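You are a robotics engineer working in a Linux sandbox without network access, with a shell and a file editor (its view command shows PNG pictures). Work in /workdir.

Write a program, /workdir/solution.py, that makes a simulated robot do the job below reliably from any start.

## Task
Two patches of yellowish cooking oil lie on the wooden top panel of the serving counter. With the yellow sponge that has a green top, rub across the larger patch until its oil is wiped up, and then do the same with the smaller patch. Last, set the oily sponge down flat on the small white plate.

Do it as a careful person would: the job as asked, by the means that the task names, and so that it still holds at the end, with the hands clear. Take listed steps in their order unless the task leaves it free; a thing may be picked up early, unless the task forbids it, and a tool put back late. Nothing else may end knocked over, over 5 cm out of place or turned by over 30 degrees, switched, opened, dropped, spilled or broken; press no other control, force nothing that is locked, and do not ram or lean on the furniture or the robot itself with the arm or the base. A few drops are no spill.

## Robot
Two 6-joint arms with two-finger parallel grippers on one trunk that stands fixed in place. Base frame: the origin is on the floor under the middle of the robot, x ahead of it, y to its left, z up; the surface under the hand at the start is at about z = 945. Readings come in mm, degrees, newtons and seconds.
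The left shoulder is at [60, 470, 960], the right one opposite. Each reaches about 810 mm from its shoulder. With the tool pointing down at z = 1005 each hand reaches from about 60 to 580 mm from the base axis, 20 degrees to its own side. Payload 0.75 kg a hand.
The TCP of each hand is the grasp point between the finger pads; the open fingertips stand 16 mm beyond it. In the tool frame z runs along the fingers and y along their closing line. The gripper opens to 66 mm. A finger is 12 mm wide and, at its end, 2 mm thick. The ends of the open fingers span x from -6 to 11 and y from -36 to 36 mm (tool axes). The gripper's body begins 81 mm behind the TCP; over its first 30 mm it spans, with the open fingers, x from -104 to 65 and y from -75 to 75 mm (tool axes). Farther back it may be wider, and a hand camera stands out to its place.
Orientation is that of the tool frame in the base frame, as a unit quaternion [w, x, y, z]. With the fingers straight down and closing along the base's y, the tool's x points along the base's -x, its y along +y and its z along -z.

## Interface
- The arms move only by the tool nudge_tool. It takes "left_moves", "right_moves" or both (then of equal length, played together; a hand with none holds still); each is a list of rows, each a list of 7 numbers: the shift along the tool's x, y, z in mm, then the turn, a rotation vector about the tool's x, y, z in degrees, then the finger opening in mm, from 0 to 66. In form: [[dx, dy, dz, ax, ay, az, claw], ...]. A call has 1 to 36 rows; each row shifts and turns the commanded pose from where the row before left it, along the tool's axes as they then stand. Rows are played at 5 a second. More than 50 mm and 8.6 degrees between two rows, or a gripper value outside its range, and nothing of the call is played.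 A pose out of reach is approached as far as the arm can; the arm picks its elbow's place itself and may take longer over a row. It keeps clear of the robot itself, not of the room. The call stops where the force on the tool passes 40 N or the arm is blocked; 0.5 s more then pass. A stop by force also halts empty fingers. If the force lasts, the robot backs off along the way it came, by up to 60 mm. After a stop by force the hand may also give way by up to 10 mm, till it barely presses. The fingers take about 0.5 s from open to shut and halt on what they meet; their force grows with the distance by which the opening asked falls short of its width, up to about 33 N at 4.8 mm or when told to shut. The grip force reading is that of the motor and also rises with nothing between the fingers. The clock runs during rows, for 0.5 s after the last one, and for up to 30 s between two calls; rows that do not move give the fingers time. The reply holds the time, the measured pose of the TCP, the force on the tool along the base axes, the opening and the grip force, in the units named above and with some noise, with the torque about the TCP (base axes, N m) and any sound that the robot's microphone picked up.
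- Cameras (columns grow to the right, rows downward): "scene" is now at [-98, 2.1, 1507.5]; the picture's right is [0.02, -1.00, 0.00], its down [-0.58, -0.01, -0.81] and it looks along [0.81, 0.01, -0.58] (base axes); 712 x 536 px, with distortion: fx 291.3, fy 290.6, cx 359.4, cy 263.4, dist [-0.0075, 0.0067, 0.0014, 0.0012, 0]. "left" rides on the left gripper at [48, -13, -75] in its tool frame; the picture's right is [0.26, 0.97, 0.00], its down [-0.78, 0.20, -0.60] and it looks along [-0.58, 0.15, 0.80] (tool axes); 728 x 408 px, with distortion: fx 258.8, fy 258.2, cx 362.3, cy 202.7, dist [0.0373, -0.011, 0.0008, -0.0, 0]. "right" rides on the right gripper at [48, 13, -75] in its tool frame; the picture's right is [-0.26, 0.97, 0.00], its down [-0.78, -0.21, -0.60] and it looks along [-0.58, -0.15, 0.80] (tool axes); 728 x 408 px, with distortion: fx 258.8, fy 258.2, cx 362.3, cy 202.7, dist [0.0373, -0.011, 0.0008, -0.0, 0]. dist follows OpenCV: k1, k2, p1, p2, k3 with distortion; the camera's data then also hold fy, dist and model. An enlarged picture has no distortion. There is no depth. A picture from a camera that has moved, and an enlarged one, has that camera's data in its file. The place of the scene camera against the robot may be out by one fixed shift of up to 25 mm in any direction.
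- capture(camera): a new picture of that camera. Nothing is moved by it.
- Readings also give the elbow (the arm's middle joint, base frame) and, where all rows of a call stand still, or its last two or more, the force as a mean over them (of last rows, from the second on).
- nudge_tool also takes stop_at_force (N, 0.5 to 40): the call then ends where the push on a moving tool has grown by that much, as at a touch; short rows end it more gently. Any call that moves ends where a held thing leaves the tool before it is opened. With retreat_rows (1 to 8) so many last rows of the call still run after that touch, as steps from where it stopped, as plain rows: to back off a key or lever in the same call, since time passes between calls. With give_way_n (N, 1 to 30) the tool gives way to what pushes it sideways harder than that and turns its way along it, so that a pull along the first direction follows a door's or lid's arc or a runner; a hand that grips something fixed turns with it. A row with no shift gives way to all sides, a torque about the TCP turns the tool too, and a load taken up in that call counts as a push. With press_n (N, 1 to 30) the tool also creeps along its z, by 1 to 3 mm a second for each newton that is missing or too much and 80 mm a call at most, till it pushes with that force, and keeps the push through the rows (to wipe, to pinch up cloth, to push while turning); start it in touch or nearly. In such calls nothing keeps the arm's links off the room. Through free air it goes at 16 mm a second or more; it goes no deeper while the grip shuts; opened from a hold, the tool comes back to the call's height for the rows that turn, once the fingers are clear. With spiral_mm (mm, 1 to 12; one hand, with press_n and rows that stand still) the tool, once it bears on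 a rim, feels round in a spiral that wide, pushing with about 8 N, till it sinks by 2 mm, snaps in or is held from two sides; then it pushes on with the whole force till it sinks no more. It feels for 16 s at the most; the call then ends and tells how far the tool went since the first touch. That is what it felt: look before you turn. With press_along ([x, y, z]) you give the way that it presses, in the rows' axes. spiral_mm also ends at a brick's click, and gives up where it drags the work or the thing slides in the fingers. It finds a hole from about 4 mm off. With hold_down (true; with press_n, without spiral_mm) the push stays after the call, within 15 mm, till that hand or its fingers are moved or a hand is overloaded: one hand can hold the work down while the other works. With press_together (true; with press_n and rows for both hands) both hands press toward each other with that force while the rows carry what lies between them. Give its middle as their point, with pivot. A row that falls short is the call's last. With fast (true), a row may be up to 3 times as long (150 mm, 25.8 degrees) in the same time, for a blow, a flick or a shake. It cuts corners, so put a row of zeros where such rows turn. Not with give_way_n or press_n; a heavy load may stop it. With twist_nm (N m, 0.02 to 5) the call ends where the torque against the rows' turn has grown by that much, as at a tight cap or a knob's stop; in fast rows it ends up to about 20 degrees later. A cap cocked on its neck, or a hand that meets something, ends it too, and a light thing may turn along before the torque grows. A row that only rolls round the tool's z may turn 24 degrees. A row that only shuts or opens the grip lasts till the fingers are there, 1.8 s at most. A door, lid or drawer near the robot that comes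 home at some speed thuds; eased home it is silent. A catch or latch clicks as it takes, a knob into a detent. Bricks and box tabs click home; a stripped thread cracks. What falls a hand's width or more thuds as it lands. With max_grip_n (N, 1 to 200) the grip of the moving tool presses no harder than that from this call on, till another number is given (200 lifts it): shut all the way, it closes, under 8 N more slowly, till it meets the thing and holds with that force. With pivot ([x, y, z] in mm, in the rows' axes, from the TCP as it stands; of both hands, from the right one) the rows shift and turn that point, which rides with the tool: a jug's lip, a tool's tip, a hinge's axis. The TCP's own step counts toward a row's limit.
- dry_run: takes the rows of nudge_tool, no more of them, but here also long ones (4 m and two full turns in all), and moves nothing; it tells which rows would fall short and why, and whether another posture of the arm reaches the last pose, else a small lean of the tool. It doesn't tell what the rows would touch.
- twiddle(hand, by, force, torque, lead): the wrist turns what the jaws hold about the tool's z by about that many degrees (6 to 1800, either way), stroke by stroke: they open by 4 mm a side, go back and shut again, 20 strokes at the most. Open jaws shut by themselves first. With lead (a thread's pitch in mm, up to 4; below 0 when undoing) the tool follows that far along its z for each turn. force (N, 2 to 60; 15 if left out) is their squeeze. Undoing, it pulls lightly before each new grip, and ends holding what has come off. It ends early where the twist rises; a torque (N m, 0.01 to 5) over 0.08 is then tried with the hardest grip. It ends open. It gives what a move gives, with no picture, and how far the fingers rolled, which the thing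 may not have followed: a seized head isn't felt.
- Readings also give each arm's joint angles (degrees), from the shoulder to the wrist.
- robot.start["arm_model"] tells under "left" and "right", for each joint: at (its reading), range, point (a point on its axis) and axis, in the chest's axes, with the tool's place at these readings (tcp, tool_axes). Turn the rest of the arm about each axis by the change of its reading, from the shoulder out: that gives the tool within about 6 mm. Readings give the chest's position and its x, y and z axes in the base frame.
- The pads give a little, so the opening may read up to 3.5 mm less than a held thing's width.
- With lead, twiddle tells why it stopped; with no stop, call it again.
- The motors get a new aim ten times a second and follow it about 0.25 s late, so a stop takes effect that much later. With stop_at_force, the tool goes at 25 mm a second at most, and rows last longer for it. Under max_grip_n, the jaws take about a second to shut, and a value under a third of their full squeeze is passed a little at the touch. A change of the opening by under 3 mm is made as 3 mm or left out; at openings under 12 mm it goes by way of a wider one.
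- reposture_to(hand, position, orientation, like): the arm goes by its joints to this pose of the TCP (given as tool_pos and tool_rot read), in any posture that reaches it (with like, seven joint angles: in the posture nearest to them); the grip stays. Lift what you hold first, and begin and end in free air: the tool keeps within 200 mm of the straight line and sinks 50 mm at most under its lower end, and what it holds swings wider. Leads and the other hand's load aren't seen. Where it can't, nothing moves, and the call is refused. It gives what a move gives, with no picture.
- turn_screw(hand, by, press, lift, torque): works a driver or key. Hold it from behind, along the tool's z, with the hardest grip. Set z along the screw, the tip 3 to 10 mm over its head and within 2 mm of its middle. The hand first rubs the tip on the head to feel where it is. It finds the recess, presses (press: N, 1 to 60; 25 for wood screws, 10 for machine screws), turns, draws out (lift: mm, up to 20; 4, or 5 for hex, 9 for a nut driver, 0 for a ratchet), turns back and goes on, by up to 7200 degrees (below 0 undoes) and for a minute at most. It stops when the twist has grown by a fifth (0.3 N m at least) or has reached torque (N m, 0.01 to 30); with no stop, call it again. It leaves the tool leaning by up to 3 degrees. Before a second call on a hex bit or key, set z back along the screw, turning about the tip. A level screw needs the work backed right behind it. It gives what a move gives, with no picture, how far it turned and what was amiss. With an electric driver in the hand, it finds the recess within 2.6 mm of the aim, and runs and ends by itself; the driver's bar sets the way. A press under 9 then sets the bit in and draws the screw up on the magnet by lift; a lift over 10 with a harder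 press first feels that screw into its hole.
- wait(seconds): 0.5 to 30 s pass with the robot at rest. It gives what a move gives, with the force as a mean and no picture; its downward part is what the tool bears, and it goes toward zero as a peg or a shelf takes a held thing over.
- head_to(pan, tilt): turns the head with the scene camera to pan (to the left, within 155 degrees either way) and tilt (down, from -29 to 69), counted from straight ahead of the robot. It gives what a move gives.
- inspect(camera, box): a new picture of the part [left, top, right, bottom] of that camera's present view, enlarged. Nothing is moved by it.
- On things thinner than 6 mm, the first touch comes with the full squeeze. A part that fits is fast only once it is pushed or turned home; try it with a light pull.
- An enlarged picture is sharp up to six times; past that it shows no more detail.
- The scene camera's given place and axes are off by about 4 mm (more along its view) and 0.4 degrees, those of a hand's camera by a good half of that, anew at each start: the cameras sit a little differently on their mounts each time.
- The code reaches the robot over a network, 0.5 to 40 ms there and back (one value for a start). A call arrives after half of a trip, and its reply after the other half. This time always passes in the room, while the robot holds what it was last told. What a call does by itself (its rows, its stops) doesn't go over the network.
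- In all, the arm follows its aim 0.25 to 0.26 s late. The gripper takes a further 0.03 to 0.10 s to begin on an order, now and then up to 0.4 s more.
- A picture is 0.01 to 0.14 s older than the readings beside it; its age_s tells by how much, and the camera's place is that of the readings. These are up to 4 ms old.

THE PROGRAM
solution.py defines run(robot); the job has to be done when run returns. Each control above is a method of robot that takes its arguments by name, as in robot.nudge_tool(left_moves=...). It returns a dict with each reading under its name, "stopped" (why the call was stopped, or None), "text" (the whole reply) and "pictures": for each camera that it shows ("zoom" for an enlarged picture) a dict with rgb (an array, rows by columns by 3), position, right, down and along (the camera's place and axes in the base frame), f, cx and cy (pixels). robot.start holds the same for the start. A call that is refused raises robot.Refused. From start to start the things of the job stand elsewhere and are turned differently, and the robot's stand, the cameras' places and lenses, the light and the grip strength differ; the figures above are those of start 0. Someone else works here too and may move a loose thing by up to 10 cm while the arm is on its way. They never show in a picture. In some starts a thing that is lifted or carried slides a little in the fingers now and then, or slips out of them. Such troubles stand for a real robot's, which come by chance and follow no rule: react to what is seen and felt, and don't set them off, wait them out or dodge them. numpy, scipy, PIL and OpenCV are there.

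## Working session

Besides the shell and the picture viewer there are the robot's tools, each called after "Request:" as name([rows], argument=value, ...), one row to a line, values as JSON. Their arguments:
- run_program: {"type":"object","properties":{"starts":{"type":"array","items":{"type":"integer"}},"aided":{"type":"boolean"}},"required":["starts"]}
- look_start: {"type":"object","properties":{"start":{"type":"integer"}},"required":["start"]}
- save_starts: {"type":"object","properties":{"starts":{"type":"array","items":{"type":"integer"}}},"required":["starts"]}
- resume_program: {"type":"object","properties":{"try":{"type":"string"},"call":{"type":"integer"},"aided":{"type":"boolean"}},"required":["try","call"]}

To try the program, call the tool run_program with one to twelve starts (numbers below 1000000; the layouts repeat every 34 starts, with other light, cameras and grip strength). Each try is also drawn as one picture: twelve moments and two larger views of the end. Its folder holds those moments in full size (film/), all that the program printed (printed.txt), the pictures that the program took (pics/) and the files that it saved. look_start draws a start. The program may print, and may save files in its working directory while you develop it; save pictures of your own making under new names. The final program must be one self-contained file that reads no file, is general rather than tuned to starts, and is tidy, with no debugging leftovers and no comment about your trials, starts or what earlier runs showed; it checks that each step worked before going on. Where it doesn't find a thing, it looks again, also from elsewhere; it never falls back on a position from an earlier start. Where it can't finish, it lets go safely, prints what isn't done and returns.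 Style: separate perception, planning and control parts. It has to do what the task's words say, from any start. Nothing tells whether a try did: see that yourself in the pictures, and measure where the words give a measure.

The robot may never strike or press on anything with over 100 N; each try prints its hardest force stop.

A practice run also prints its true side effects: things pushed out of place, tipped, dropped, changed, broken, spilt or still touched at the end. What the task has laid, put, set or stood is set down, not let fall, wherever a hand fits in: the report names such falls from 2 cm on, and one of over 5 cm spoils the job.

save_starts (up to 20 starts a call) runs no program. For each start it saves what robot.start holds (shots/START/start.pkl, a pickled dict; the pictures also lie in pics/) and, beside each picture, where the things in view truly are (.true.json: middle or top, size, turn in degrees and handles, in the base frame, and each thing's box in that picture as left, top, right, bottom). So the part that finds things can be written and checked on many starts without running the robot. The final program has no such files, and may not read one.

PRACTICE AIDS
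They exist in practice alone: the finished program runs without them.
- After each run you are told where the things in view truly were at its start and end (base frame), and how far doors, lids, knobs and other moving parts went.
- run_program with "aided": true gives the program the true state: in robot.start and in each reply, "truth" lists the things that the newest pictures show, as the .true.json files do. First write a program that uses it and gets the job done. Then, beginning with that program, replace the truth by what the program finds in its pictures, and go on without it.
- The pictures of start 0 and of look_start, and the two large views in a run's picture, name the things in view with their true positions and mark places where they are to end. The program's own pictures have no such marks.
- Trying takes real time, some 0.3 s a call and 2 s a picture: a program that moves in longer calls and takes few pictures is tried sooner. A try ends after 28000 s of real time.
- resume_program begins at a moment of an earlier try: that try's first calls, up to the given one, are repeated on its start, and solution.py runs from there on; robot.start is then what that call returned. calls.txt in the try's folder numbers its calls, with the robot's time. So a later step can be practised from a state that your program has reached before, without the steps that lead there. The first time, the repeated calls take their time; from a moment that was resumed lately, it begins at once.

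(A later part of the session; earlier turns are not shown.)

```bash
cd /workdir; cat parts/2_perception.py
```

```text
# ---------------------------------------------------------------------------------------
# Perception
# ---------------------------------------------------------------------------------------

def disc(radius):
    return cv2.getStructuringElement(cv2.MORPH_ELLIPSE, (2 * max(1, round(radius)) + 1,) * 2)


class TopView:
    """A picture resampled onto a level area; rows run along x and columns along y."""

    def __init__(self, view, area, cell):
        self.cell = cell
        x, y = np.meshgrid(*(np.arange(area.low[k], area.high[k], cell) for k in (0, 1)),
                           indexing="ij")
        self.points = np.stack([x, y, np.full_like(x, area.z)], -1)
        pixels = view.project(self.points).astype(np.float32)
        blur = max(0.6, 0.5 * cell * view.pixels_per_mm(area.corners.mean(0)))
        smooth = cv2.GaussianBlur(view.rgb.astype(np.float32), (0, 0), blur)
        rgb = cv2.remap(smooth, pixels[..., 0], pixels[..., 1], cv2.INTER_LINEAR)
        self.log = np.log(rgb + 4.0)
        red, green, blue = np.moveaxis(self.log, -1, 0)
        self.warmth = red - blue
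        self.seen = np.all((pixels >= 1) & (pixels <= view.size - 2), -1)
        self.bright = self.seen & (red > np.percentile(red, 80) - 0.7)
        self.green = self.seen & (green > red + 0.1) & (green > blue + 0.05)

    def grown(self, mask, mm):
        return cv2.dilate(mask.astype(np.uint8), disc(mm / self.cell)) > 0

    def shrunk(self, mask, mm):
        return cv2.erode(mask.astype(np.uint8), disc(mm / self.cell)) > 0

    def opened(self, mask, mm):
        return self.grown(self.shrunk(mask, mm), mm)

    def closed(self, mask, mm):
        return self.shrunk(self.grown(mask, mm), mm)

    def near(self, centre, mm):
        return level_distance(self.points, centre) < mm

    def tint(self, usable):
        """Each cell's log colour less that of the usable wood beside it along the grain."""
        tint = np.zeros_like(self.log)
        window = 2 * round(90.0 / self.cell) + 1
        columns = np.arange(usable.shape[1])
        for row in np.flatnonzero(usable.sum(1) > window / 4):
            known = columns[usable[row]]
            for channel in range(3):
                line = self.log[row, :, channel]
                wood = ndimage.median_filter(line[known], min(window, len(known)), mode="reflect")
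                tint[row, :, channel] = line - np.interp(columns, known, wood)
        return tint


def pad_points():
    """Points on the sponge's green pad. The sponge's frame lies mid-underside, x lengthwise."""
    corner, arc = 7.8, direction(np.linspace(0.0, 90.0, 6))
    centre = np.array([SPONGE_LENGTH / 2 - corner, SPONGE_WIDTH / 2 - corner, SPONGE_HEIGHT])
    return np.vstack([(centre + (corner - inset) * arc - depth * UP) * [sx, sy, 1]
                      for depth, inset in ((5.6, 0.0), (0.6, 0.0), (0.0, 0.6))
                      for sx in (-1, 1) for sy in (-1, 1)])


PAD = pad_points()


def green_outline(view):
    """The edge of the largest green region, except where something dark hides it.

    Each row holds a pixel and the outward direction there.
    """
    red, green, blue = cv2.split(cv2.GaussianBlur(view.rgb.astype(np.float32), (0, 0), 0.8))
    greenish = (green - red > 0.05 * green + 2) & (green > blue)
    greenish = cv2.morphologyEx(greenish.astype(np.uint8), cv2.MORPH_OPEN, disc(1))
    labels, _ = ndimage.label(greenish)
    votes = np.bincount(labels[green ** 2 > 1.35 * (red + 3) * (blue + 3)], minlength=2)
    votes[0] = 0
    if votes.max() < 60:
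        return np.empty((0, 4))
    pad = labels == votes.argmax()
    contours, _ = cv2.findContours(pad.astype(np.uint8), cv2.RETR_EXTERNAL, cv2.CHAIN_APPROX_NONE)
    edge = max(contours, key=len)[:, 0].astype(float)
    outward = (np.roll(edge, -3, 0) - np.roll(edge, 3, 0))[:, ::-1] * [-1, 1]
    outward /= np.linalg.norm(outward, axis=1, keepdims=True) + 1e-9
    steps = np.arange(-2.75, 4.5, 0.5)
    across = edge[:, None] + outward[:, None] * steps[:, None]
    profile, blues = (ndimage.map_coordinates(layer, [across[..., 1], across[..., 0]], order=1)
                      for layer in (red, blue))
    inner, outer = profile[:, :1], profile[:, -1:]
    clear = ((outer > 1.2 * inner + 25) & ((outer > 105) | (outer > blues[:, -1:] + 30)))[:, 0]
    risen = np.clip((profile - inner) / np.maximum(outer - inner, 1.0), 0.0, 1.0)
    outline = np.c_[edge + outward * (4.5 - 0.5 * risen.sum(1, keepdims=True)), outward][clear]
    return outline[::max(1, len(outline) // 150)]


def outline_misfit(view, sponge, outline):
    """How far, in mm, each outline pixel lies outside the pad of a sponge at that pose."""
    pixels = view.project(sponge.apply(PAD))
    hull = pixels[cv2.convexHull(pixels.astype(np.float32), returnPoints=False)[:, 0]]
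    normals = (np.roll(hull, -1, 0) - hull)[:, ::-1] * [1, -1]
    normals /= np.linalg.norm(normals, axis=1, keepdims=True) + 1e-9
    beyond = outline[:, :2] @ normals.T - np.sum(hull * normals, 1)
    facing = outline[:, 2:] @ normals.T >= 0.0
    return np.where(facing, beyond, -np.inf).max(1) / view.pixels_per_mm(sponge.position)


def fit_sponge(view, outline, guess, shift_slack, tilt_slack):
    """The sponge's pose that explains the outline, or None if none near the guess does."""
    if len(outline) < 30:
        return None
    slack = np.array([*[shift_slack] * 3, tilt_slack, tilt_slack, shift_slack])

    def pose(change):
        return Pose(guess.position + change[:3], turn(change[3:]) @ guess.axes)

    def errors(change):
        return np.r_[outline_misfit(view, pose(change), outline) / 0.4, change / slack]

    fitted = pose(least_squares(errors, np.zeros(6), loss="soft_l1", max_nfev=60).x)
    misfit = np.abs(outline_misfit(view, fitted, outline))
    return fitted if np.percentile(misfit, 85) < 1.3 else None


def fit_rise(view, sponge):
    """How far above the given pose the sponge shows, if it does. One edge of it is enough."""
    outline = green_outline(view)
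    if len(outline) < 30:
        return 0.0
    return least_squares(lambda rise: outline_misfit(view, sponge.shifted(rise * UP), outline),
                         [0.0], loss="soft_l1", f_scale=0.5).x[0]


def fit_held_sponge(view, guess):
    """Where a squeezed sponge rests at the guess's height, from an end that shows, or None."""
    outline = green_outline(view)
    if len(outline) < 30:
        return None
    sponge, top = guess, view.on_level(outline[:, :2], guess.position[2] + SPONGE_HEIGHT)
    for from_end in (SPONGE_LENGTH, 24.0, 18.0):
        ends = outline[np.abs(sponge.inverse().apply(top)[:, 0]) > SPONGE_LENGTH / 2 - from_end]
        if len(ends) < 20:
            return None
        fit = least_squares(lambda shift: np.r_[outline_misfit(
            view, sponge.shifted([*shift, 0.0]), ends), shift / 20.0], np.zeros(2), loss="soft_l1")
        sponge = sponge.shifted([*fit.x, 0.0])
    firm = np.linalg.svd(fit.jac, compute_uv=False).min() > 1.5
    return sponge if firm and np.median(np.abs(fit.fun)) < 2.0 else None


def come_to_rest(view, sponge, z):
    """Slide a fitted pose along the line of sight until its lowest edge lies on the level z."""
    rise = np.abs(sponge.axes[2, :2]) @ [SPONGE_LENGTH / 2, SPONGE_WIDTH / 2]
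    sight = sponge.apply(SPONGE_HEIGHT * UP) - view.pose.position
    return sponge.shifted(sight * (z + rise - sponge.position[2]) / sight[2])


def spot_sponge(view, z):
    """A rough pose of the sponge on the level z from its green top, or None."""
    outline = green_outline(view)
    if len(outline) < 30:
        return None
    top = view.on_level(outline[:, :2], z + SPONGE_HEIGHT - 2.0)[:, :2]
    centre, (side, other_side), heading = cv2.minAreaRect(top.astype(np.float32))
    if not 40.0 < max(side, other_side) < 160.0:
        return None
    return Pose.level([*centre, z], heading + 90.0 * (other_side > side))


def sponge_has_moved(view, sponge):
    """Whether the part of the sponge that shows has left the given pose."""
    outline = green_outline(view)
    return len(outline) >= 30 and np.percentile(
        np.abs(outline_misfit(view, sponge, outline)), 70) > 2.5


def find_plate(view, area):
    """The middle of the plate's foot and its apparent radius, from its pale rim, or None."""
    top = TopView(view, Area(area.low, area.high, area.z + PLATE_RIM), 2.0)
    usable = (top.bright & ~top.green).astype(np.float32)
    warmth = np.minimum(top.warmth, 0.9)

    def ring_mean(inner, outer):
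        steps = np.arange(-round(outer / top.cell), round(outer / top.cell) + 1) * top.cell
        radius = np.hypot(steps[:, None], steps)
        ring = ((radius > inner) & (radius < outer)).astype(np.float32)
        total, count = (cv2.filter2D(layer, -1, ring, borderType=cv2.BORDER_CONSTANT)
                        for layer in (warmth * usable, usable))
        return np.where(count > 0.2 * ring.sum(), total / np.maximum(count, 1.0), np.nan)

    contrast = np.nan_to_num(ring_mean(PLATE_RADIUS + 3, PLATE_RADIUS + 25)
                             - ring_mean(PLATE_RADIUS - 20, PLATE_RADIUS - 3))
    for _ in range(3):
        guess = top.points[np.unravel_index(contrast.argmax(), contrast.shape)]
        circle = fit_rim(top, guess)
        if circle is not None:
            return np.r_[circle[:2], area.z], circle[2]
        contrast[top.near(guess, PLATE_RADIUS)] = 0.0
    return None


def fit_rim(top, guess):
    """A plate-sized pale circle (x, y, radius) near the guess, or None."""
    radii = np.arange(PLATE_RADIUS - 18, PLATE_RADIUS + 18, 1.0)
    spokes = guess + direction(np.arange(0.0, 360.0, 4.0))[:, None] * radii[:, None]
    cells = np.moveaxis((spokes - top.points[0, 0])[..., :2] / top.cell, -1, 0)
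    blue, warmth, bright = (ndimage.map_coordinates(layer.astype(float), cells, order=1)
                            for layer in (top.log[..., 2], top.warmth, top.bright))
    rise = warmth[:, 6:] - warmth[:, :-6]
    fall = blue[:, :-6] - blue[:, 6:]
    strength = np.where((bright[:, :-6] > 0.9) & (rise > 0.05), rise + 0.3 * fall, 0.0)
    spoke = np.flatnonzero(strength.max(1) > 0.12)
    if len(spoke) < 0.28 * len(spokes):
        return None
    step = strength[spoke].argmax(1)
    edges = spokes[spoke, step + 3, :2]
    fit = least_squares(lambda c: np.linalg.norm(edges - c[:2], axis=1) - c[2],
                        [*guess[:2], PLATE_RADIUS], loss="cauchy")
    on_rim = np.abs(fit.fun) < 2.0
    white = on_rim & (warmth[spoke, step] < 0.2)
    enough = white.sum() > 0.28 * len(spokes) or on_rim.sum() > 0.6 * len(spokes)
    return fit.x if enough and abs(fit.x[2] - PLATE_RADIUS) < 8.0 else None


@dataclass
class Patch:
    points: np.ndarray
    area: float

    @property
    def centre(self):
        return (self.points.min(0) + self.points.max(0)) / 2

    @property
    def radius(self):
        return np.linalg.norm(self.points - self.centre, axis=1).max()


def oil_cues(top, usable):
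    """How much darker in blue, how much yellower and how much more shaded each cell is.

    Oil takes blue out of the wood's colour, whereas shade dims red as well.
    """
    usable = usable & ~top.grown(top.tint(usable)[..., 2] < -0.2, 4.0)
    red, green, blue = np.moveaxis(top.tint(usable), -1, 0)
    return -blue, 2 * green - red - blue, -red


def find_oil(view, area):
    """The two clearest patches of oil in the area, the larger first."""
    top = TopView(view, area, 2.0)
    by_sponge = top.grown(top.opened(top.green, 4.0), 38.0)
    usable = top.shrunk(top.bright, 4.0) & ~by_sponge
    darker, yellower, shade = oil_cues(top, usable)
    stained = usable & (darker > 0.15)
    cores = top.opened(top.closed(stained & (yellower > 0.0), 4.0), 6.0)
    labels, count = ndimage.label(ndimage.binary_fill_holes(cores))
    found = []
    for core in (labels == k for k in range(1, count + 1)):
        mask = core | (stained & top.grown(core, 6.0))
        patch = Patch(top.points[mask], mask.sum() * top.cell ** 2)
        border = top.grown(mask, 20.0) & ~mask & top.seen & ~by_sponge
        compact = patch.area > max(400.0, 1.1 * patch.radius ** 2) and patch.radius < 80.0
        yellow = yellower[core].mean() > 0.04 and np.percentile(darker[core], 75) > 0.25
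        sharp = np.median(darker[top.grown(mask, 8.0) & ~top.grown(mask, 2.0)]) < 0.05
        if compact and yellow and sharp and np.mean(shade[border] > 0.25) < 0.04:
            found.append((yellower[core].sum(), patch))
    clearest = sorted(found, key=lambda item: -item[0])[:2]
    return sorted((patch for _, patch in clearest), key=lambda patch: -patch.area)


def find_leftovers(view, area, patch, others):
    """What is left round a wiped patch: points of oil, and points on the edge of a thin film.

    Gives None if the place is hidden.
    """
    top = TopView(view, area, 1.5)
    usable = top.shrunk(top.bright, 5.0) & ~top.grown(top.opened(top.green, 3.0), 38.0)
    for other in others:
        usable &= ~top.near(other.centre, other.radius + 18.0)
    if not usable[top.near(patch.centre, patch.radius + 5.0)].all():
        return None
    zone = usable & top.near(patch.centre, patch.radius + 35.0)
    darker, yellower, _ = oil_cues(top, usable)
    oil = top.opened(zone & (darker > 0.18) & (yellower > 0.02), 1.5)
    smooth = ndimage.gaussian_filter(top.log[..., 0], (2.0, 0.7))
    step = np.roll(smooth, 2, 1) - np.roll(smooth, -2, 1)
    step -= ndimage.median_filter(step, (1, 15))
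    labels, _ = ndimage.label(top.shrunk(zone, 4.0) & (np.abs(step) > 0.012))
    sizes = np.bincount(labels.ravel()) * top.cell ** 2
    film = (labels > 0) & (sizes[labels] > 50.0)
    return top.points[oil], top.points[film]


def common_points(points, others):
    """Those of the points that have one of the others close by."""
    return points[cKDTree(others).query(points)[0] < 4.0]


def find_free_counter(view, area, sponge, plate):
    """Points of the counter and, for each, the distance to the nearest edge or foreign thing."""
    top = TopView(view, area, 4.0)
    grey, wood = np.percentile(top.warmth[top.bright], [3, 80])
    free = top.bright & ~top.opened(top.warmth < grey + 0.3 * (wood - grey), 12.0)
    free &= top.tint(free)[..., 0] > -0.3
    free |= top.near(sponge, 66.0) | top.grown(top.green, 16.0)
    free |= top.near(plate, PLATE_RADIUS + 36.0)
    clearance = ndimage.distance_transform_edt(np.pad(free, 1))[1:-1, 1:-1] * top.cell
    return top.points[::2, ::2].reshape(-1, 3), clearance[::2, ::2].ravel()


FINGERTIPS = np.array([[8.2, -33.0, 16.0], [8.2, 33.0, 16.0]])


def find_fingertip(view, tool, tip):
    """The pixel of an open finger's outermost corner, or None if it doesn't stand out."""
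    expected, ahead = view.project(tool.apply([tip, tip + [1.0, -0.6 * np.sign(tip[1]), 0.6]]))
    half, scale = 26, 4
    corner = np.round(expected).astype(int) - half
    window = view.rgb[corner[1]:corner[1] + 2 * half, corner[0]:corner[0] + 2 * half, 0]
    window = cv2.resize(window.astype(np.float32), None, fx=scale, fy=scale,
                        interpolation=cv2.INTER_CUBIC)
    dark, light = np.percentile(window, [3, 70])
    if light < dark + 50:
        return None
    labels, _ = ndimage.label(window < (dark + light) / 2)
    finger = np.argwhere(labels == 1 + np.bincount(labels.ravel())[1:].argmax())[:, ::-1]
    outward = finger @ (ahead - expected) / np.linalg.norm(ahead - expected)
    return corner + (finger[outward > outward.max() - 2].mean(0) + 0.5) / scale - 0.5


def camera_on_tool(view, tool):
    """Where the hand camera truly sits on the tool, from the open fingertips, or None."""
    pixels = [find_fingertip(view, tool, tip) for tip in FINGERTIPS]
    if any(pixel is None for pixel in pixels):
        return None
    fit = least_squares(lambda shift: np.ravel(
        view.project(tool.apply(FINGERTIPS - shift)) - pixels), np.zeros(3))
    if np.abs(fit.fun).max() > 1.5 or np.linalg.norm(fit.x) > 12.0:
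        return None
    return (tool.inverse() @ view.pose).shifted(fit.x)
```

```bash
cd /workdir; cat parts/3_planning.py
```

```text
# ---------------------------------------------------------------------------------------
# Planning
# ---------------------------------------------------------------------------------------

CARRY_HEIGHT, HIGH_CARRY_HEIGHT = 34.0, 56.0
LOOK_HEIGHT = 65.0
TIP_CLEARANCE = 9.0
TOP_HEIGHT = SPONGE_HEIGHT - TIP_CLEARANCE
LANE_SHIFT = 16.0
OBSTACLE_MARGIN = 18.0
SPOT_CLEARANCE = 62.0
TILTS = (0.0, 10.0, 20.0, 30.0, 38.0, 45.0, 50.0)
MAX_TILT = 56.0


@dataclass(frozen=True)
class Grip:
    """A hold across the sponge's width; the fingers lean forward along it for more reach."""
    hand: str
    tilt: float

    def pose(self, height=0.0):
        """The tool in the sponge's frame, at this height on the line that it comes in along."""
        lean = np.radians(self.tilt)
        back = 0.35 * self.tilt + 0.6 * height * np.tan(lean)
        up = TIP_CLEARANCE + 16.0 * np.cos(lean) + 10.0 * np.sin(lean) + height
        return Pose(np.array([-back, 0.0, up]), turn([0.0, 180.0 - self.tilt, 0.0]))

    def offset(self, sponge, tool):
        """How far the tool stands to the side of this grip on the sponge, and above it."""
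        return ((sponge.inverse() @ tool).position - self.pose().position)[1:]


GRIPS = [Grip(hand, tilt) for hand in HANDS for tilt in TILTS]


class Reach:
    """What one arm reaches. Its shift takes points of the map to the arm's own readings."""

    def __init__(self, model, chest):
        joints = np.array(model["point"])
        self.shoulder = joints[1] + chest
        self.upper = np.linalg.norm(joints[3] - joints[1])
        self.fore = np.linalg.norm(joints[5] - joints[3])
        self.hand = np.linalg.norm(model["tcp"] - joints[5])
        self.shift = np.zeros(3)

    def outward(self, points):
        """The heading from the shoulder to points of the map."""
        return bearing(points + self.shift - self.shoulder)

    def raised(self, tool, rise):
        """The tool's pose after the shoulder alone has raised it that far."""
        wrist = tool.apply(-self.hand * UP)
        axis = np.cross(direction(bearing(wrist - self.shoulder)), UP)
        lever = np.cross(axis, tool.position - self.shoulder)[2]
        return tool.turned(axis * np.degrees(rise / lever), self.shoulder)

    def posture(self, tool, points, heading):
        """The wrist's place from the shoulder, and the forearm's slope in radians."""
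        along, up = (tool.position - self.hand * tool.axes[:, 2])[[0, 2]]
        wrist = points + self.shift + along * direction(heading) + up * UP - self.shoulder
        span = np.linalg.norm(wrist, axis=-1)
        fold = (span ** 2 + self.fore ** 2 - self.upper ** 2) / (2 * span * self.fore)
        return wrist, np.arcsin(wrist[..., 2] / span) - np.arccos(np.clip(fold, -1.0, 1.0))

    def strain(self, grip, points, heading, height=0.0):
        """How near the arm is to its limits with the sponge at these points: 0 easy, 1 limit.

        The elbow has to stay bent: near full stretch the joints' friction reads as a collision.
        """
        tool = grip.pose(height)
        wrist, slope = self.posture(tool, points, heading)
        span, radius = np.linalg.norm(wrist, axis=-1), np.linalg.norm(wrist[..., :2], axis=-1)
        aside = wrapped(heading - bearing(wrist))
        forward, down = tool.axes[0, 2] * np.cos(np.radians(aside)), -tool.axes[2, 2]
        bend = np.degrees(np.arccos(forward * np.cos(slope) - down * np.sin(slope)))
        roll = np.degrees(np.arctan2(tool.axes[0, 2] * np.sin(np.radians(aside)),
                                     forward * np.sin(slope) + down * np.cos(slope)))
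        longest = self.upper + self.fore - 26.0
        measures = ((span, longest - 75.0, longest), (radius, 280.0, 160.0),
                    (bend, 45.0, 9.0), (bend, 108.0, 122.0),
                    (np.abs(roll), 45.0, 100.0), (np.abs(aside), 70.0, 140.0))
        return np.max([np.maximum((value - easy) / (limit - easy), 0.0)
                       for value, easy, limit in measures], 0)

    def pick_strain(self, grip, points, heading):
        return np.maximum(self.strain(grip, points, heading),
                          self.strain(grip, points, heading, LOOK_HEIGHT))

    def goal_strain(self, grip, goal):
        heading = self.outward(goal.point)
        return max(self.strain(grip, goal.point + step * direction(heading), heading)
                   for step in goal.span)

    def view_clearance(self, grip, points, eye, centre):
        """How far round the centre the eye sees the counter, with the sponge over these points."""
        heading = self.outward(points)
        wrist, slope = self.posture(grip.pose(CARRY_HEIGHT), points, heading)
        forearm = np.cos(slope)[:, None] * direction(heading) + np.sin(slope)[:, None] * UP
        base = self.shoulder - self.shift
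        joints = (points + CARRY_HEIGHT * UP, base + wrist, base + wrist - self.fore * forearm)
        clearance = np.inf
        for link, widths in enumerate(((55.0, 80.0, 110.0, 90.0), (60.0, 55.0, 55.0, 55.0, 55.0))):
            for share, width in zip(np.linspace(0.0, 1.0, len(widths)), widths):
                ray = joints[link] + share * (joints[link + 1] - joints[link]) - eye
                scale = (centre[2] - eye[2]) / ray[:, 2]
                cast = np.linalg.norm(eye + ray * scale[:, None] - centre, axis=1)
                clearance = np.minimum(clearance, cast - width * scale)
        return clearance


@dataclass
class Goal:
    """A place that the sponge has to reach, with the nearest and farthest steps out from it."""
    point: np.ndarray
    span: tuple


@dataclass
class FreeCounter:
    points: np.ndarray
    clearance: np.ndarray

    def without(self, centre, radius):
        distance = level_distance(self.points, centre) - radius
        return FreeCounter(self.points, np.minimum(self.clearance, distance))

    def is_passable(self, start, end):
        """Whether nothing stands in the way of a sponge carried low from start to end."""
        way = np.linspace(start[:2], end[:2], 30)
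        return self.clearance[cKDTree(self.points[:, :2]).query(way)[1]].min() > 58.0

    def spots(self):
        """The places with room for the sponge, and a cost that grows as the room gets tight."""
        roomy = self.clearance > SPOT_CLEARANCE
        return self.points[roomy], np.maximum(0.0, 95.0 - self.clearance[roomy]) / 50.0


def work_cost(reach, grip, goals):
    """How hard the goals are with this grip; a later one out of reach means a change of grip."""
    strains = [reach.goal_strain(grip, goal) for goal in goals]
    if strains[0] > 1.0:
        return np.inf
    return (max(strain for strain in strains if strain <= 1.0) + grip.tilt / 200.0
            + 3.0 * sum(strain > 1.0 for strain in strains))


def limited(strain):
    return np.where(strain <= 1.0, strain, np.inf)


def plan_relay(reaches, carrier, start, goals, free):
    """Where the carrying grip should lay the sponge for a better one: (cost, point, heading)."""
    points, tightness = free.spots()
    best = (np.inf, None, None)
    detour = level_distance(points, start) / 1000.0
    for worker in GRIPS if len(points) else []:
        reach = reaches[worker.hand]
        cost = work_cost(reach, worker, goals)
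        for aside in (0.0, -25.0, 25.0) if cost < best[0] else ():
            taking = reach.outward(points) + aside
            take = limited(reach.pick_strain(worker, points, taking) + 0.15)
            for laying in (wrapped(taking), wrapped(taking + 180.0)):
                lay = limited(reaches[carrier.hand].pick_strain(carrier, points, laying))
                total = cost + 0.5 * (take + lay) + tightness + detour + abs(aside) / 200.0
                k = total.argmin()
                if total[k] < best[0]:
                    best = (total[k], points[k], laying[k])
    return best


@dataclass(frozen=True)
class Pick:
    grip: Grip
    heading: float
    for_relay: bool


def plan_pick(reaches, sponge, goals, free, relay_cost, favoured):
    """The best way to take the sponge, or None if no arm reaches it.

    The grip serves the goals itself, or else carries the sponge to where another can.
    """
    best, lowest = None, np.inf
    for for_relay in (False, True):
        for grip in GRIPS:
            reach = reaches[grip.hand]
            strain, heading = min((reach.pick_strain(grip, sponge.position, heading), heading)
                                  for heading in wrapped(sponge.heading + np.array([0.0, 180.0])))
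            cost = 0.5 * limited(strain) + 0.3 * (grip.hand != favoured)
            if not for_relay:
                cost += work_cost(reach, grip, goals)
            elif cost + relay_cost < lowest:
                cost += relay_cost + grip.tilt / 200.0 + plan_relay(
                    reaches, grip, sponge.position, goals, free)[0]
            else:
                continue
            if cost < lowest:
                best, lowest = Pick(grip, heading, for_relay), cost
    return best


def plan_lanes(reach, grip, oil, obstacles):
    """Arcs about the shoulder that cover the oil and miss the obstacles: (radius, from, to).

    On such an arc only the shoulder swings, so the sponge keeps its height and pressure.
    """
    def polar(points):
        return level_distance(points + reach.shift, reach.shoulder), reach.outward(points)

    radii, angles = polar(oil)
    obstacle_radii, obstacle_angles = polar(obstacles)
    middle, centre = (radii.min() + radii.max()) / 2, (angles.min() + angles.max()) / 2
    shift = max(LANE_SHIFT, np.ptp(radii) / 2 + 25.0 - SPONGE_LENGTH / 2)

    def lanes_about(middle):
        for radius in (middle, middle + shift, middle - shift):
            degree = np.radians(radius)
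            half = max(np.ptp(angles) / 2 * degree + 18.0, 40.0)
            in_lane = np.abs(obstacle_radii - radius) < SPONGE_LENGTH / 2 + OBSTACLE_MARGIN
            ahead = (obstacle_angles[in_lane] - centre) * degree
            margin = SPONGE_WIDTH / 2 + OBSTACLE_MARGIN
            low = max(-half, ahead[ahead < 0].max(initial=-np.inf) + margin)
            high = min(half, ahead[ahead >= 0].min(initial=np.inf) - margin)
            point = arc_point(reach, radius, centre, oil[0, 2])
            if high - low > 25.0 and reach.strain(grip, point, centre) <= 1.0:
                yield radius, centre + low / degree, centre + high / degree

    def coverage(lanes):
        passes = sum((np.abs(radii - radius) < SPONGE_LENGTH / 2 - 12.0)
                     & (np.abs(angles - np.clip(angles, low, high)) * np.radians(radius) < 8.0)
                     for radius, low, high in lanes)
        return np.sum(np.sqrt(np.minimum(passes, 2)))

    return max((list(lanes_about(middle + offset)) for offset in (0.0, -10.0, 10.0, -20.0, 20.0)),
               key=coverage)


def arc_point(reach, radius, angle, z):
    """The point of the map at this distance and heading from the shoulder."""
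    return np.r_[(reach.shoulder - reach.shift + radius * direction(angle))[:2], z]


def plan_steps_aside(reach, grip, start, eye, centre, radius, free):
    """Places well apart to hold the sponge in, with the eye seeing that far round the centre."""
    points = free.points
    hidden = np.maximum(0.0, radius - reach.view_clearance(grip, points, eye, centre))
    cost = (limited(reach.strain(grip, points, reach.outward(points)) + 0.1)
            + hidden / 15.0 + np.maximum(0.0, 75.0 - free.clearance) / 20.0
            + level_distance(points, start) / 200.0)
    places = []
    while len(places) < 4 and np.isfinite(cost.min()):
        places.append(points[cost.argmin()])
        cost[level_distance(points, places[-1]) < 90.0] = np.inf
    return places


def plan_plate_aim(reach, grip, plate):
    """Where on the plate's floor to lay the sponge and with what tilt, or None if out of reach.

    For a far plate the fingers lean further forward and aim a little short of its middle.
    """
    heading = reach.outward(plate)
    for short in np.arange(0.0, 19.0):
        point = plate + PLATE_FLOOR * UP - short * direction(heading)
        tilt = min(grip.tilt + 1.5 * short, grip.tilt + 10.0, MAX_TILT)
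        if reach.strain(Grip(grip.hand, tilt), point, heading) <= 1.0:
            return point, tilt
    return None



def pitched_sponge(point, heading, pitch):
    """The pose of a sponge over the point that rests on its near end."""
    near_end = point - SPONGE_LENGTH / 2 * direction(heading)
    return Pose.level(point, heading).turned(pitch * direction(heading - 90.0), near_end)
```

```bash
cd /workdir; sed -n 1,420p parts/4_control.py
```

```text
# ---------------------------------------------------------------------------------------
# Control
# ---------------------------------------------------------------------------------------

OPEN, SHUT = 66.0, 0.0
GRIP_FORCE, RUB_FORCE, TOUCH_FORCE = 11.0, 4.0, 3.0
CENTRED = 0.8
HELD_GAPS = (18.0, 59.0)
MAX_ROWS = 36
STROKES_PER_LANE = 6


class Setback(Exception):
    """A step went wrong, and can be tried again from a fresh look."""


class GiveUp(Exception):
    """The job can't be finished."""


class Arm:
    """Moves one arm and knows how it holds the sponge."""

    def __init__(self, robot, hand):
        self.robot, self.hand = robot, hand
        self.reach = Reach(robot.start["arm_model"][hand], np.array(robot.start["chest position"]))
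        self.opening = OPEN
        self.grip = self.hold = self.lean = None
        self.read(robot.start)
        view = View(robot.start["pictures"][hand])
        self.given_mount = self.pose.inverse() @ view.pose
        self.mounts = []
        self.learn_mount(view)

    def read(self, reply):
        w, x, y, z = reply[self.hand + "_tool_rot"]
        self.pose = Pose(np.array(reply[self.hand + "_tool_pos"]),
                         Rotation.from_quat([x, y, z, w]).as_matrix())
        self.gap = reply[self.hand + "_finger_gap"]
        self.reply = reply

    def learn_mount(self, view):
        mount = camera_on_tool(view, self.pose)
        if mount is not None:
            self.mounts.append(mount.position)

    def look(self, tips_are_free=False):
        """A picture from the hand camera, placed where the fingertips show it to be."""
        view = View(self.robot.capture(camera=self.hand)["pictures"][self.hand])
        self.pose = view.pose @ self.given_mount.inverse()
        if tips_are_free:
            self.learn_mount(view)
        if self.mounts:
            view.pose = self.pose @ Pose(np.median(self.mounts, 0), self.given_mount.axes)
        return view

    def play(self, rows, **options):
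        """Play rows of (shift, turn); raises a Setback on a stop or when the sponge is gone."""
        rows = [[*map(float, row), self.opening] for row in rows]
        for first in range(0, len(rows), MAX_ROWS):
            reply = self.robot.nudge_tool(
                **{self.hand + "_moves": rows[first:first + MAX_ROWS]}, **options)
            self.read(reply)
            if self.grip and self.gap < HELD_GAPS[0]:
                self.grip = None
                raise Setback("the sponge slipped out of the fingers")
            if reply["stopped"]:
                raise Setback(reply["stopped"])

    def follow(self, poses, step):
        """Go through the poses, in rows no longer than the step."""
        rows, last = [], self.pose
        for pose in poses:
            shift, spin = pose.position - last.position, last.turn_to(pose)
            count = int(max(np.linalg.norm(shift) / step, np.linalg.norm(spin) / 6.0)) + 1
            for k in range(count):
                axes = last.axes @ turn(spin * k / count)
                rows.append(np.r_[axes.T @ shift, spin] / count)
            last = pose
        self.play(rows + [np.zeros(6)])

    def move(self, target, tolerance, step=30.0):
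        """Go to the target, and correct the soft joints' error until the tool is this near it."""
        for _ in range(4):
            self.follow([target], step)
            if np.linalg.norm(target.position - self.pose.position) < tolerance:
                return

    def hoist(self, rise):
        """Raise the tool by the shoulder alone.

        The tool neither strays sideways nor, with the shoulder's slack taken up, dips afterwards.
        """
        goal = self.pose.position[2] + rise
        for _ in range(12):
            left = goal - self.pose.position[2]
            if left < 1.5:
                return
            self.follow([self.reach.raised(self.pose, max(left + 1.0, 5.0))], 12.0)

    def press_down(self, force):
        """Creep down until the sponge bears on what lies under it."""
        for _ in range(5):
            height = self.pose.position[2]
            self.play(np.zeros((10, 6)), press_n=force,
                      press_along=[float(v) for v in -self.pose.axes[2]])
            if height - self.pose.position[2] < 1.5:
                return

    def unload(self):
        """Take the pressure off: raise the aim until the tool just begins to follow."""
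        height = self.pose.position[2]
        for _ in range(10):
            self.follow([self.pose.shifted(3.5 * UP)], 8.0)
            if self.pose.position[2] > height + 2.0:
                return

    def open(self):
        self.grip, self.opening = None, OPEN
        self.play(np.zeros((3, 6)))

    def shut(self):
        self.opening = SHUT
        self.play(np.zeros((6, 6)), max_grip_n=GRIP_FORCE)
        if not HELD_GAPS[0] < self.gap < HELD_GAPS[1]:
            raise Setback("the fingers did not close on the sponge")

    def track(self, sponge, tips_are_free=False):
        """Find the sponge near its last pose; gives its pose and how deep it is dented.

        If it doesn't show clearly, its last pose stands and the dent counts as endless.
        """
        view = self.look(tips_are_free)
        outline = green_outline(view)
        seen = fit_sponge(view, outline, sponge, 3.0, 1.5)
        if seen is None:
            print("DBG lost")
            return sponge, np.inf
        return seen, np.percentile(np.abs(outline_misfit(view, seen, outline)), 98)

    def step_by(self, sponge, shift, axes=None):
        """Shift the tool along the sponge's length, across it and up; turn it to given axes."""
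        position = self.pose.position + turn(sponge.heading * UP) @ shift
        self.follow([Pose(position, self.pose.axes if axes is None else axes)], 8.0)

    def step_to(self, sponge, grip, height):
        """Go to the grip's pose at this height on the sponge."""
        wanted = grip.pose(height)
        self.step_by(sponge, wanted.position - (sponge.inverse() @ self.pose).position,
                     sponge.axes @ wanted.axes)

    def edge_along(self, sponge, grip, rise, tolerance):
        """Centre the open fingers on the sponge and, if they are centred, rise or sink a little."""
        aside, _ = grip.offset(sponge, self.pose)
        if abs(aside) > tolerance:
            self.step_by(sponge, [0.0, -aside - 0.6 * np.sign(aside), 0.0])
        else:
            self.step_by(sponge, grip.pose(rise).position - grip.pose().position - [0, aside, 0])

    def straddle(self, sponge, grip):
        """Lower the open fingers round the sponge, which only just fits; gives its last pose."""
        for _ in range(4):
            for height in (46.0, 37.0, 30.0):
                self.step_to(sponge, grip, height)
                before, (sponge, dent) = sponge, self.track(sponge, tips_are_free=height > 35.0)
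                if np.isinf(dent) or np.linalg.norm(sponge.position - before.position) > 20.0:
                    raise Setback("the sponge did not stay where it was")
                print("DBG  h", height, np.round(grip.offset(sponge, self.pose), 1), (sponge @ grip.pose()).turn_to(self.pose).round(1))
            inside = self.enter(sponge, grip)
            if inside is not None:
                break
            self.get_clear(sponge, grip)
        else:
            raise Setback("a finger keeps catching on the sponge")
        for _ in range(6):
            aside, height = grip.offset(inside, self.pose)
            if height < 2.0:
                return inside
            drop = grip.pose(max(height - 10.0, 0.0)).position - grip.pose(height).position
            self.step_by(inside, drop - [0.0, aside, 0.0])
            inside, dent = self.track(inside)
            print("DBG  d", np.round(grip.offset(inside, self.pose), 1), sponge.turn_to(inside).round(1), round(dent, 1))
            if abs(sponge.turn_to(inside)[0]) > 5.0:
                break
        self.get_clear(inside, grip)
        raise Setback("the fingers did not get down round the sponge")

    def enter(self, sponge, grip):
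        """Ease the fingertips past the sponge's top; gives its pose, or None if one catches."""
        seen = sponge
        for _ in range(20):
            _, height = grip.offset(seen, self.pose)
            self.edge_along(seen, grip, -3.0 if height < 30.0 else -5.0, CENTRED)
            seen, dent = self.track(seen)
            aside, height = grip.offset(seen, self.pose)
            print("DBG  e", np.round((aside, height), 1), sponge.turn_to(seen).round(1), round(dent, 1))
            if height < TOP_HEIGHT and (dent > 2.2 or abs(sponge.turn_to(seen)[0]) > 1.3):
                return None
            if height < TOP_HEIGHT - 5.0 and abs(aside) < 2 * CENTRED:
                return seen
        return None

    def draw_out(self, sponge, grip):
        """Raise the open fingers off the sponge; gives False as soon as it comes along."""
        sponge = sponge.shifted(fit_rise(self.look(), sponge) * UP)
        for _ in range(12):
            self.hoist(4.0)
            risen = fit_rise(self.look(), sponge)
            print("DBG  r", np.round((*grip.offset(sponge, self.pose), risen), 1), self.pose.position.round(1), [(t["centre"], t["top_z"]) for t in self.reply.get("truth", []) if t["name"] == "sponge"])
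            if risen > 5.0:
                return False
            if grip.offset(sponge, self.pose)[1] > TOP_HEIGHT + 4.0:
                return True
        return False

    def get_clear(self, sponge, grip):
        """Get the open fingers off the sponge; if it sticks between them, seat it anew."""
        hold = sponge.inverse() @ self.pose
        for _ in range(5):
            low = self.pose
            if self.draw_out(low @ hold.inverse(), grip):
                return
            print("DBG stuck")
            self.move(low, 4.0, step=8.0)
            self.shut()
            self.press_down(TOUCH_FORCE)
            self.unload()
            self.open()
        raise GiveUp("the sponge sticks between the open fingers")

    def release(self):
        grip = self.grip
        self.unload()
        self.open()
        self.get_clear(self.pose @ self.hold.inverse(), grip)

    def close_on(self, sponge, grip):
        """Take hold of the sponge, whose pose is given as the arm reads it."""
        self.shut()
        hold = sponge.inverse() @ self.pose
        hold = hold.turned(-hold.heading * UP, hold.position)
        self.grip, self.hold = grip, Pose(hold.position * [1, 0, 1], hold.axes)
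        outward = bearing(sponge.position - self.reach.shoulder)
        self.lean = turn(-outward * UP) @ sponge.axes @ turn((outward - sponge.heading) * UP)

    @property
    def sponge_point(self):
        """Where the held sponge is on the map."""
        return (self.pose @ self.hold.inverse()).position - self.reach.shift

    def holding_at(self, point, heading):
        """The tool's pose that has the held sponge level at a point of the map."""
        outward = self.reach.outward(point)
        axes = turn(outward * UP) @ self.lean @ turn((heading - outward) * UP)
        return Pose(point + self.reach.shift, axes) @ self.hold

    def lean_to(self, tilt):
        """Lean the fingers further. The sponge tips half way back as it is set down."""
        self.hold = self.hold.turned([0.0, self.grip.tilt - tilt, 0.0], self.hold.position)
        self.grip = Grip(self.hand, tilt)

    def lift(self, z):
        """Raise the held sponge, to at least the height z of the map."""
        self.hoist(max(z - self.sponge_point[2], 3.0))

    def carry(self, point, heading, z):
        """Lift the sponge to the height z and take it to above a point of the map."""
        start, start_heading = np.r_[self.sponge_point[:2], point[2]], self.pose.heading
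        self.lift(z)
        shares = np.linspace(0.0, 1.0, 3 + int(abs(heading - start_heading) / 30.0))[1:]
        poses = [self.holding_at(start + share * (point - start),
                                 start_heading + share * (heading - start_heading))
                 for share in shares]
        self.follow([self.reach.raised(pose, z - point[2]) for pose in poses], 25.0)
        dbg(self, "carried")

    def touch_down(self, point, heading, force):
        """Lower the held sponge from above onto the point; gives how high above it it stops."""
        for height in (22.0, 10.0):
            self.follow([self.reach.raised(self.holding_at(point, heading), height)], 10.0)
        self.press_down(force)
        return self.sponge_point[2] - point[2]

    def sweep(self, angles):
        """Swing about the shoulder to each of these headings in turn."""
        now = self.reach.outward(self.sponge_point)
        path = np.concatenate([np.linspace(a, b, 7)[1:] for a, b in zip([now, *angles], angles)])
        self.follow([self.pose.turned((angle - now) * UP, self.reach.shoulder) for angle in path],
                    25.0)

    def park(self):
        """Take the empty hand up and to its own side, clear of the counter and the view."""
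        if self.opening != OPEN:
            self.open()
        self.hoist(COUNTER_Z + 110.0 - self.pose.position[2])
        rest = Pose(self.reach.shoulder + [230.0, 0.0, 190.0], turn([0.0, 180.0, 0.0]))
        if np.linalg.norm(rest.position - self.pose.position) > 30.0:
            self.move(rest, 25.0)


class Head:
    """Finds the things of the job with the head camera. Its sightings make up the map."""

    AIMS = ((0.0, 48.0), (-15.0, 55.0), (15.0, 42.0), (0.0, 36.0))

    def __init__(self, robot):
        self.robot = robot
        self.area = Area(np.array([180.0, -520.0]), np.array([860.0, 420.0]), COUNTER_Z)
        self.aim = self.whole = None

    @property
    def eye(self):
        return self.whole.pose.position

    def turn_to(self, aim):
        if aim != self.aim:
            self.robot.head_to(pan=aim[0], tilt=aim[1])
            self.robot.wait(seconds=0.5)
            self.aim = aim
            self.whole = View(self.robot.capture(camera="scene")["pictures"]["scene"])

    def zoom(self, area):
        """An enlarged picture of the area."""
        pixels = self.whole.project(area.corners)
        size = self.whole.size
        middle = np.clip((pixels.min(0) + pixels.max(0)) / 2, size / 12, size - size / 12)
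        half = np.maximum(np.ptp(pixels, axis=0) / 2, size / 12)
        box = np.r_[np.maximum(middle - half, 0), np.minimum(middle + half, size)]
        reply = self.robot.inspect(camera="scene", box=[int(edge) for edge in box])
        return View(reply["pictures"]["zoom"])

    def search(self, what, find):
        """What find gives, with the head turned to other angles if need be."""
        for aim in (self.aim or self.AIMS[0], *self.AIMS[1:], self.AIMS[0]):
            self.turn_to(aim)
            found = find()
            if found is not None:
                return found
        raise GiveUp(f"could not find {what}")

    def plate_near(self, point, reach):
        """The plate's middle and apparent radius if it shows within reach of the point."""
        area = Area.around(np.r_[point[:2], self.area.z], PLATE_RADIUS + 25.0 + reach)
        return find_plate(self.zoom(area), area)

    def plate(self):
        """The plate's middle and apparent radius."""
        def find():
            rough = find_plate(self.zoom(self.area), self.area)
            return rough and self.plate_near(rough[0], 10.0)
        return self.search("the plate", find)

    def measure_level(self):
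        """Set the counter's height on the map so that the plate has its true size."""
        _, radius = self.plate()
        drop = self.eye[2] - self.area.z - PLATE_RIM
        self.area.z += float(np.clip(drop * (1 - PLATE_RADIUS / radius), -35.0, 35.0))

    def patches(self):
        def find():
            patches = find_oil(self.zoom(self.area), self.area)
            return patches if len(patches) == 2 else None
        return self.search("both patches of oil", find)

    def leftovers(self, patch, others):
        area = Area.around(patch.centre, np.array([90.0, 170.0]))
        return find_leftovers(self.zoom(area), area, patch, others)

    def sponge(self, plate):
        """The sponge's pose, on the counter or on the plate."""
        def find():
            rough = spot_sponge(self.zoom(self.area), self.area.z)
            if rough is None:
                return None
            close = self.zoom(Area.around(rough.position, 110.0))
            from_plate = np.linalg.norm(rough.position - plate)
            z = self.area.z + PLATE_FLOOR * (from_plate < PLATE_RADIUS - 15.0)
            tilt_slack = 10.0 if from_plate < PLATE_RADIUS + SPONGE_LENGTH / 2 else 0.01
            guess = spot_sponge(close, z)
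            fitted = guess and fit_sponge(close, green_outline(close), guess, 20.0, tilt_slack)
            return fitted and come_to_rest(close, fitted, z)
        return self.search("the sponge", find)

    def held_sponge(self, guess):
        return fit_held_sponge(self.zoom(Area.around(guess.position, 110.0)), guess)

    def free_counter(self, sponge, plate):
        return FreeCounter(*find_free_counter(self.zoom(self.area), self.area, sponge, plate))


class Job:
    """The steps of the job, each checked before the next."""

    def __init__(self, robot):
        self.robot = robot
        self.head = Head(robot)
        self.arms = {hand: Arm(robot, hand) for hand in HANDS}
        self.reaches = {hand: arm.reach for hand, arm in self.arms.items()}
        self.gauged = set()
        self.relay_cost = 0.9
        self.patches, self.plate, self.free = [], None, None
        self.to_do = ["wipe up the larger patch", "wipe up the smaller patch",
                      "set the sponge down on the plate"]

    @property
    def holder(self):
        return next((arm for arm in self.arms.values() if arm.grip), None)

    @property
    def goals(self):
        return [*(Goal(patch.centre, (-LANE_SHIFT, LANE_SHIFT)) for patch in self.patches),
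                Goal(self.plate + PLATE_FLOOR * UP, (-30.0,))]

    def run(self):
        self.retry(self.survey)
        while self.patches:
            self.retry(self.wipe)
            self.patches.pop(0)
            print("done:", self.to_do.pop(0))
        self.retry(self.lay_on_plate)
```

```bash
cd /workdir; sed -n 421,1000p parts/4_control.py
```

```text
        print("done:", self.to_do.pop(0))

    def retry(self, step):
        for _ in range(8):
            try:
                return step()
            except (Setback, self.robot.Refused) as trouble:
                print("trying again:", trouble)
                self.recover()
        raise GiveUp("too many setbacks")

    def recover(self):
        """Lift a held sponge clear and take empty hands out of the way."""
        for arm in self.arms.values():
            for _ in range(8):
                try:
                    if arm.grip:
                        arm.lift(self.head.area.z + CARRY_HEIGHT)
                    else:
                        arm.park()
                    break
                except (Setback, self.robot.Refused) as trouble:
                    print("while drawing back:", trouble)

    def survey(self):
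        for arm in self.arms.values():
            arm.park()
        self.head.measure_level()
        for reach in self.reaches.values():
            reach.shift = (COUNTER_Z - self.head.area.z) * UP
        self.plate, _ = self.head.plate()
        self.patches = self.head.patches()
        print("DBG level", self.head.area.z, [(p.centre.round(), p.area) for p in self.patches])

    def free_counter(self):
        free = self.free.without(self.plate, PLATE_RADIUS)
        for patch in self.patches:
            free = free.without(patch.centre, patch.radius + 10.0)
        return free

    def locate_plate(self):
        """Find the plate again. While the hand may hide it, a new place has to show twice."""
        sightings = [self.plate]
        steps = self.step_aside(self.holder, self.plate, PLATE_RADIUS + 60.0) if self.holder else ()
        for _ in chain([None], steps):
            found = self.head.plate_near(self.plate, 110.0)
            if found and level_distance(np.array(sightings), found[0]).min() < 10.0:
                break
            print("DBG plate doubt", found)
            sightings += [found[0]] if found else []
        else:
            found = self.head.plate()
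        self.plate = found[0]

    def take_sponge(self, serves):
        """The arm that holds the sponge with a grip that serves, after a relay if need be."""
        for _ in range(4):
            for_relay = not self.holder and self.pick_up().for_relay
            self.locate_plate()
            if not for_relay and serves(self.holder):
                return self.holder
            self.relay(self.holder)
        raise GiveUp("no grip on the sponge reaches the place")

    def pick_up(self):
        """Find the sponge, choose a grip and lift it; gives the pick that was made."""
        self.locate_plate()
        sponge = self.head.sponge(self.plate)
        self.free = self.head.free_counter(sponge.position, self.plate)
        pick = None
        for _ in range(4):
            plan = plan_pick(self.reaches, sponge, self.goals, self.free_counter(),
                             self.relay_cost, pick and pick.grip.hand)
            print("DBG plan", plan, sponge.position.round(1), sponge.heading.round(1), self.plate.round(1))
            if plan is None:
                raise GiveUp("the sponge is out of reach")
            if plan == pick:
                break
            if pick and pick.grip.hand != plan.grip.hand:
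                self.arms[pick.grip.hand].park()
            pick, seen = plan, self.gauge(plan.grip, plan.heading, sponge)
        arm = self.arms[pick.grip.hand]
        seen = arm.straddle(seen, pick.grip)
        self.set_shift(arm, seen.position - sponge.position)
        arm.close_on(seen, pick.grip)
        dbg(arm, "closed")
        arm.lift(self.head.area.z + CARRY_HEIGHT)
        dbg(arm, "lifted")
        return pick

    def set_shift(self, arm, shift):
        self.gauged.add(arm.hand)
        for hand, reach in self.reaches.items():
            if hand == arm.hand or hand not in self.gauged:
                reach.shift = shift

    def gauge(self, grip, heading, sponge):
        """Bring the hand over the sponge; gives the sponge's pose as that arm reads it."""
        arm = self.arms[grip.hand]
        expected = Pose.level(sponge.position + arm.reach.shift, heading)
        arm.move(expected @ grip.pose(LOOK_HEIGHT), 15.0)
        view = arm.look(tips_are_free=True)
        if sponge_has_moved(self.head.zoom(Area.around(sponge.position, 180.0)), sponge):
            raise Setback("the sponge has been moved")
        seen = fit_sponge(view, green_outline(view), expected, 30.0, 5.0)
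        if seen is None or np.linalg.norm(seen.position - expected.position) > 60.0:
            raise Setback("the hand camera doesn't see the sponge where it should be")
        self.set_shift(arm, seen.position - sponge.position)
        print("DBG gauge", arm.reach.shift.round(1), expected.turn_to(seen).round(1), len(arm.mounts))
        return seen

    def carry_over(self, arm, point, heading):
        """Take the sponge to above a point of the map, as low as the things on the way allow."""
        low = self.free.without(self.plate, PLATE_RADIUS).is_passable(arm.sponge_point, point)
        z = self.head.area.z + (CARRY_HEIGHT if low else HIGH_CARRY_HEIGHT)
        if not low: print("DBG high carry")
        arm.carry(point, heading, z)

    def step_aside(self, arm, centre, radius):
        """Hold the sponge in one place after another that should leave this circle in view."""
        for point in plan_steps_aside(arm.reach, arm.grip, arm.sponge_point, self.head.eye,
                                      centre, radius, self.free):
            self.carry_over(arm, point, arm.reach.outward(point))
            print("DBG aside", (point - centre).round())
            yield

    def set_down(self, arm, point, heading, force):
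        """Bring the held sponge to bear on a point of the map."""
        height = arm.touch_down(point, heading, force)
        dbg(arm, f"touch {height:.1f} off {(arm.sponge_point - point).round(1)}")
        if height > 18.0:
            raise Setback("the sponge came down on something")

    def leave(self, arm):
        arm.release()
        dbg(arm, "released")
        self.recover()

    def relay(self, arm):
        """Lay the sponge on the counter where a better grip can take it."""
        _, point, heading = plan_relay(self.reaches, arm.grip, arm.sponge_point, self.goals,
                                       self.free_counter())
        print("DBG relay", point, heading)
        if point is None:
            raise GiveUp("no grip on the sponge reaches the place")
        self.carry_over(arm, point, heading)
        self.set_down(arm, point, heading, TOUCH_FORCE)
        self.leave(arm)
        self.relay_cost += 1.0

    def wipe(self):
        """Rub the first patch, and then what is left of it, until the wood is clean."""
        oil, film_rounds = self.patches[0].points, 0
        for _ in range(7):
            arm = self.take_sponge(lambda arm: self.lanes(arm, oil))
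            for lane in self.lanes(arm, oil):
                self.rub(arm, *lane)
            oil, film = self.leftovers(arm)
            if not len(oil):
                if not len(film) or film_rounds == 2:
                    return
                film_rounds += 1
            oil = np.vstack([oil, film])
        raise GiveUp("some oil does not come off")

    def leftovers(self, arm):
        """The oil and film left of the first patch. What moves with the arm is only its shadow."""
        patch, *others = self.patches
        earlier = None
        for _ in self.step_aside(arm, patch.centre, patch.radius + 70.0):
            found = self.head.leftovers(patch, others)
            print("DBG left", found and [len(points) for points in found])
            if found and earlier:
                return map(common_points, found, earlier)
            if found and not any(map(len, found)):
                return found
            earlier = found or earlier
        if earlier:
            return earlier
        raise Setback("the wiped place is hidden")

    def lanes(self, arm, oil):
        rim = self.plate + PLATE_RADIUS * direction(np.arange(0.0, 360.0, 5.0))
        obstacles = np.vstack([rim, *(patch.points for patch in self.patches[1:])])
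        return plan_lanes(arm.reach, arm.grip, oil, obstacles)

    def rub(self, arm, radius, low, high):
        now = arm.reach.outward(arm.sponge_point)
        first, second = sorted((low, high), key=lambda angle: abs(angle - now))
        point = arc_point(arm.reach, radius, first, self.head.area.z)
        self.carry_over(arm, point, first)
        self.set_down(arm, point, first, RUB_FORCE)
        arm.sweep([second, first] * (STROKES_PER_LANE // 2))
        dbg(arm, f"swept {radius:.0f} {np.radians(high - low) * radius:.0f} {(arm.sponge_point - point).round(1)}")

    def lay_on_plate(self):
        """Set the sponge down in the middle of the plate, let go, and look at how it lies."""
        arm = self.take_sponge(lambda arm: self.plate_aim(arm) is not None)
        point, tilt = self.plate_aim(arm)
        print("DBG lean", arm.grip.tilt, tilt)
        heading = arm.reach.outward(point)
        expected = pitched_sponge(point, heading, (tilt - arm.grip.tilt) / 2)
        arm.lean_to(tilt)
        for _ in range(3):
            self.carry_over(arm, point, heading)
            self.check_plate()
            self.set_down(arm, point, heading, TOUCH_FORCE)
            self.check_plate()
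            seen = self.head.held_sponge(expected)
            print("DBG held", seen and (seen.position - expected.position).round(1), (point - self.plate).round(1))
            if seen is None or min(level_distance(seen.position, place)
                                   for place in (point, self.plate)) < 8.0:
                break
            arm.reach.shift = arm.reach.shift - 0.8 * (seen.position - expected.position)
        self.leave(arm)
        self.locate_plate()
        sponge = self.head.sponge(self.plate)
        off = level_distance(sponge.position, self.plate)
        slant = np.degrees(np.arccos(sponge.axes[2, 2]))
        print("DBG final", off, slant, (sponge.position - self.plate).round(1))
        if off > 24.0 or slant > 6.0:
            raise Setback("the sponge doesn't lie flat in the plate")

    def plate_aim(self, arm):
        return plan_plate_aim(arm.reach, arm.grip, self.plate)

    def check_plate(self):
        """Make sure that what shows of the plate beside the hand is still in its place."""
        found = self.head.plate_near(self.plate, 110.0)
        print("DBG check", found and (found[0] - self.plate).round(1))
        if found and np.linalg.norm(found[0] - self.plate) > 8.0:
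            raise Setback("the plate has been moved")

    def let_go(self):
        """Lay a held sponge on the nearest free place of the counter and clear the hands."""
        arm = self.holder
        if arm:
            try:
                points, _ = self.free_counter().spots()
                headings = arm.reach.outward(points)
                cost = np.linalg.norm(points - arm.sponge_point, axis=1) + limited(
                    arm.reach.pick_strain(arm.grip, points, headings))
                if len(points) and np.isfinite(cost.min()):
                    point, heading = points[cost.argmin()], headings[cost.argmin()]
                    self.carry_over(arm, point, heading)
                else:
                    point, heading = np.r_[arm.sponge_point[:2], self.head.area.z], arm.pose.heading
                arm.touch_down(point, heading, TOUCH_FORCE)
                arm.release()
            except (Setback, self.robot.Refused) as trouble:
                print("while laying the sponge down:", trouble)
            arm.grip = None
        self.recover()


def dbg(arm, text):
    r, h = arm.reply, arm.hand
    print("DBG", r["time_s"], text, arm.pose.position.round(1), "F", r[h + "_contact_force"], "gap", arm.gap, "el", r[h + "_joint angles"][3],
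          [(t["centre"], t["top_z"]) for t in r.get("truth", []) if t["name"] == "sponge"])


def run(robot):
    job = Job(robot)
    try:
        job.run()
    except GiveUp as reason:
        job.let_go()
        print(f"Stopped: {reason}. Not done: {'; '.join(job.to_do)}.")
    print("DBG" + " " * 3000)
```

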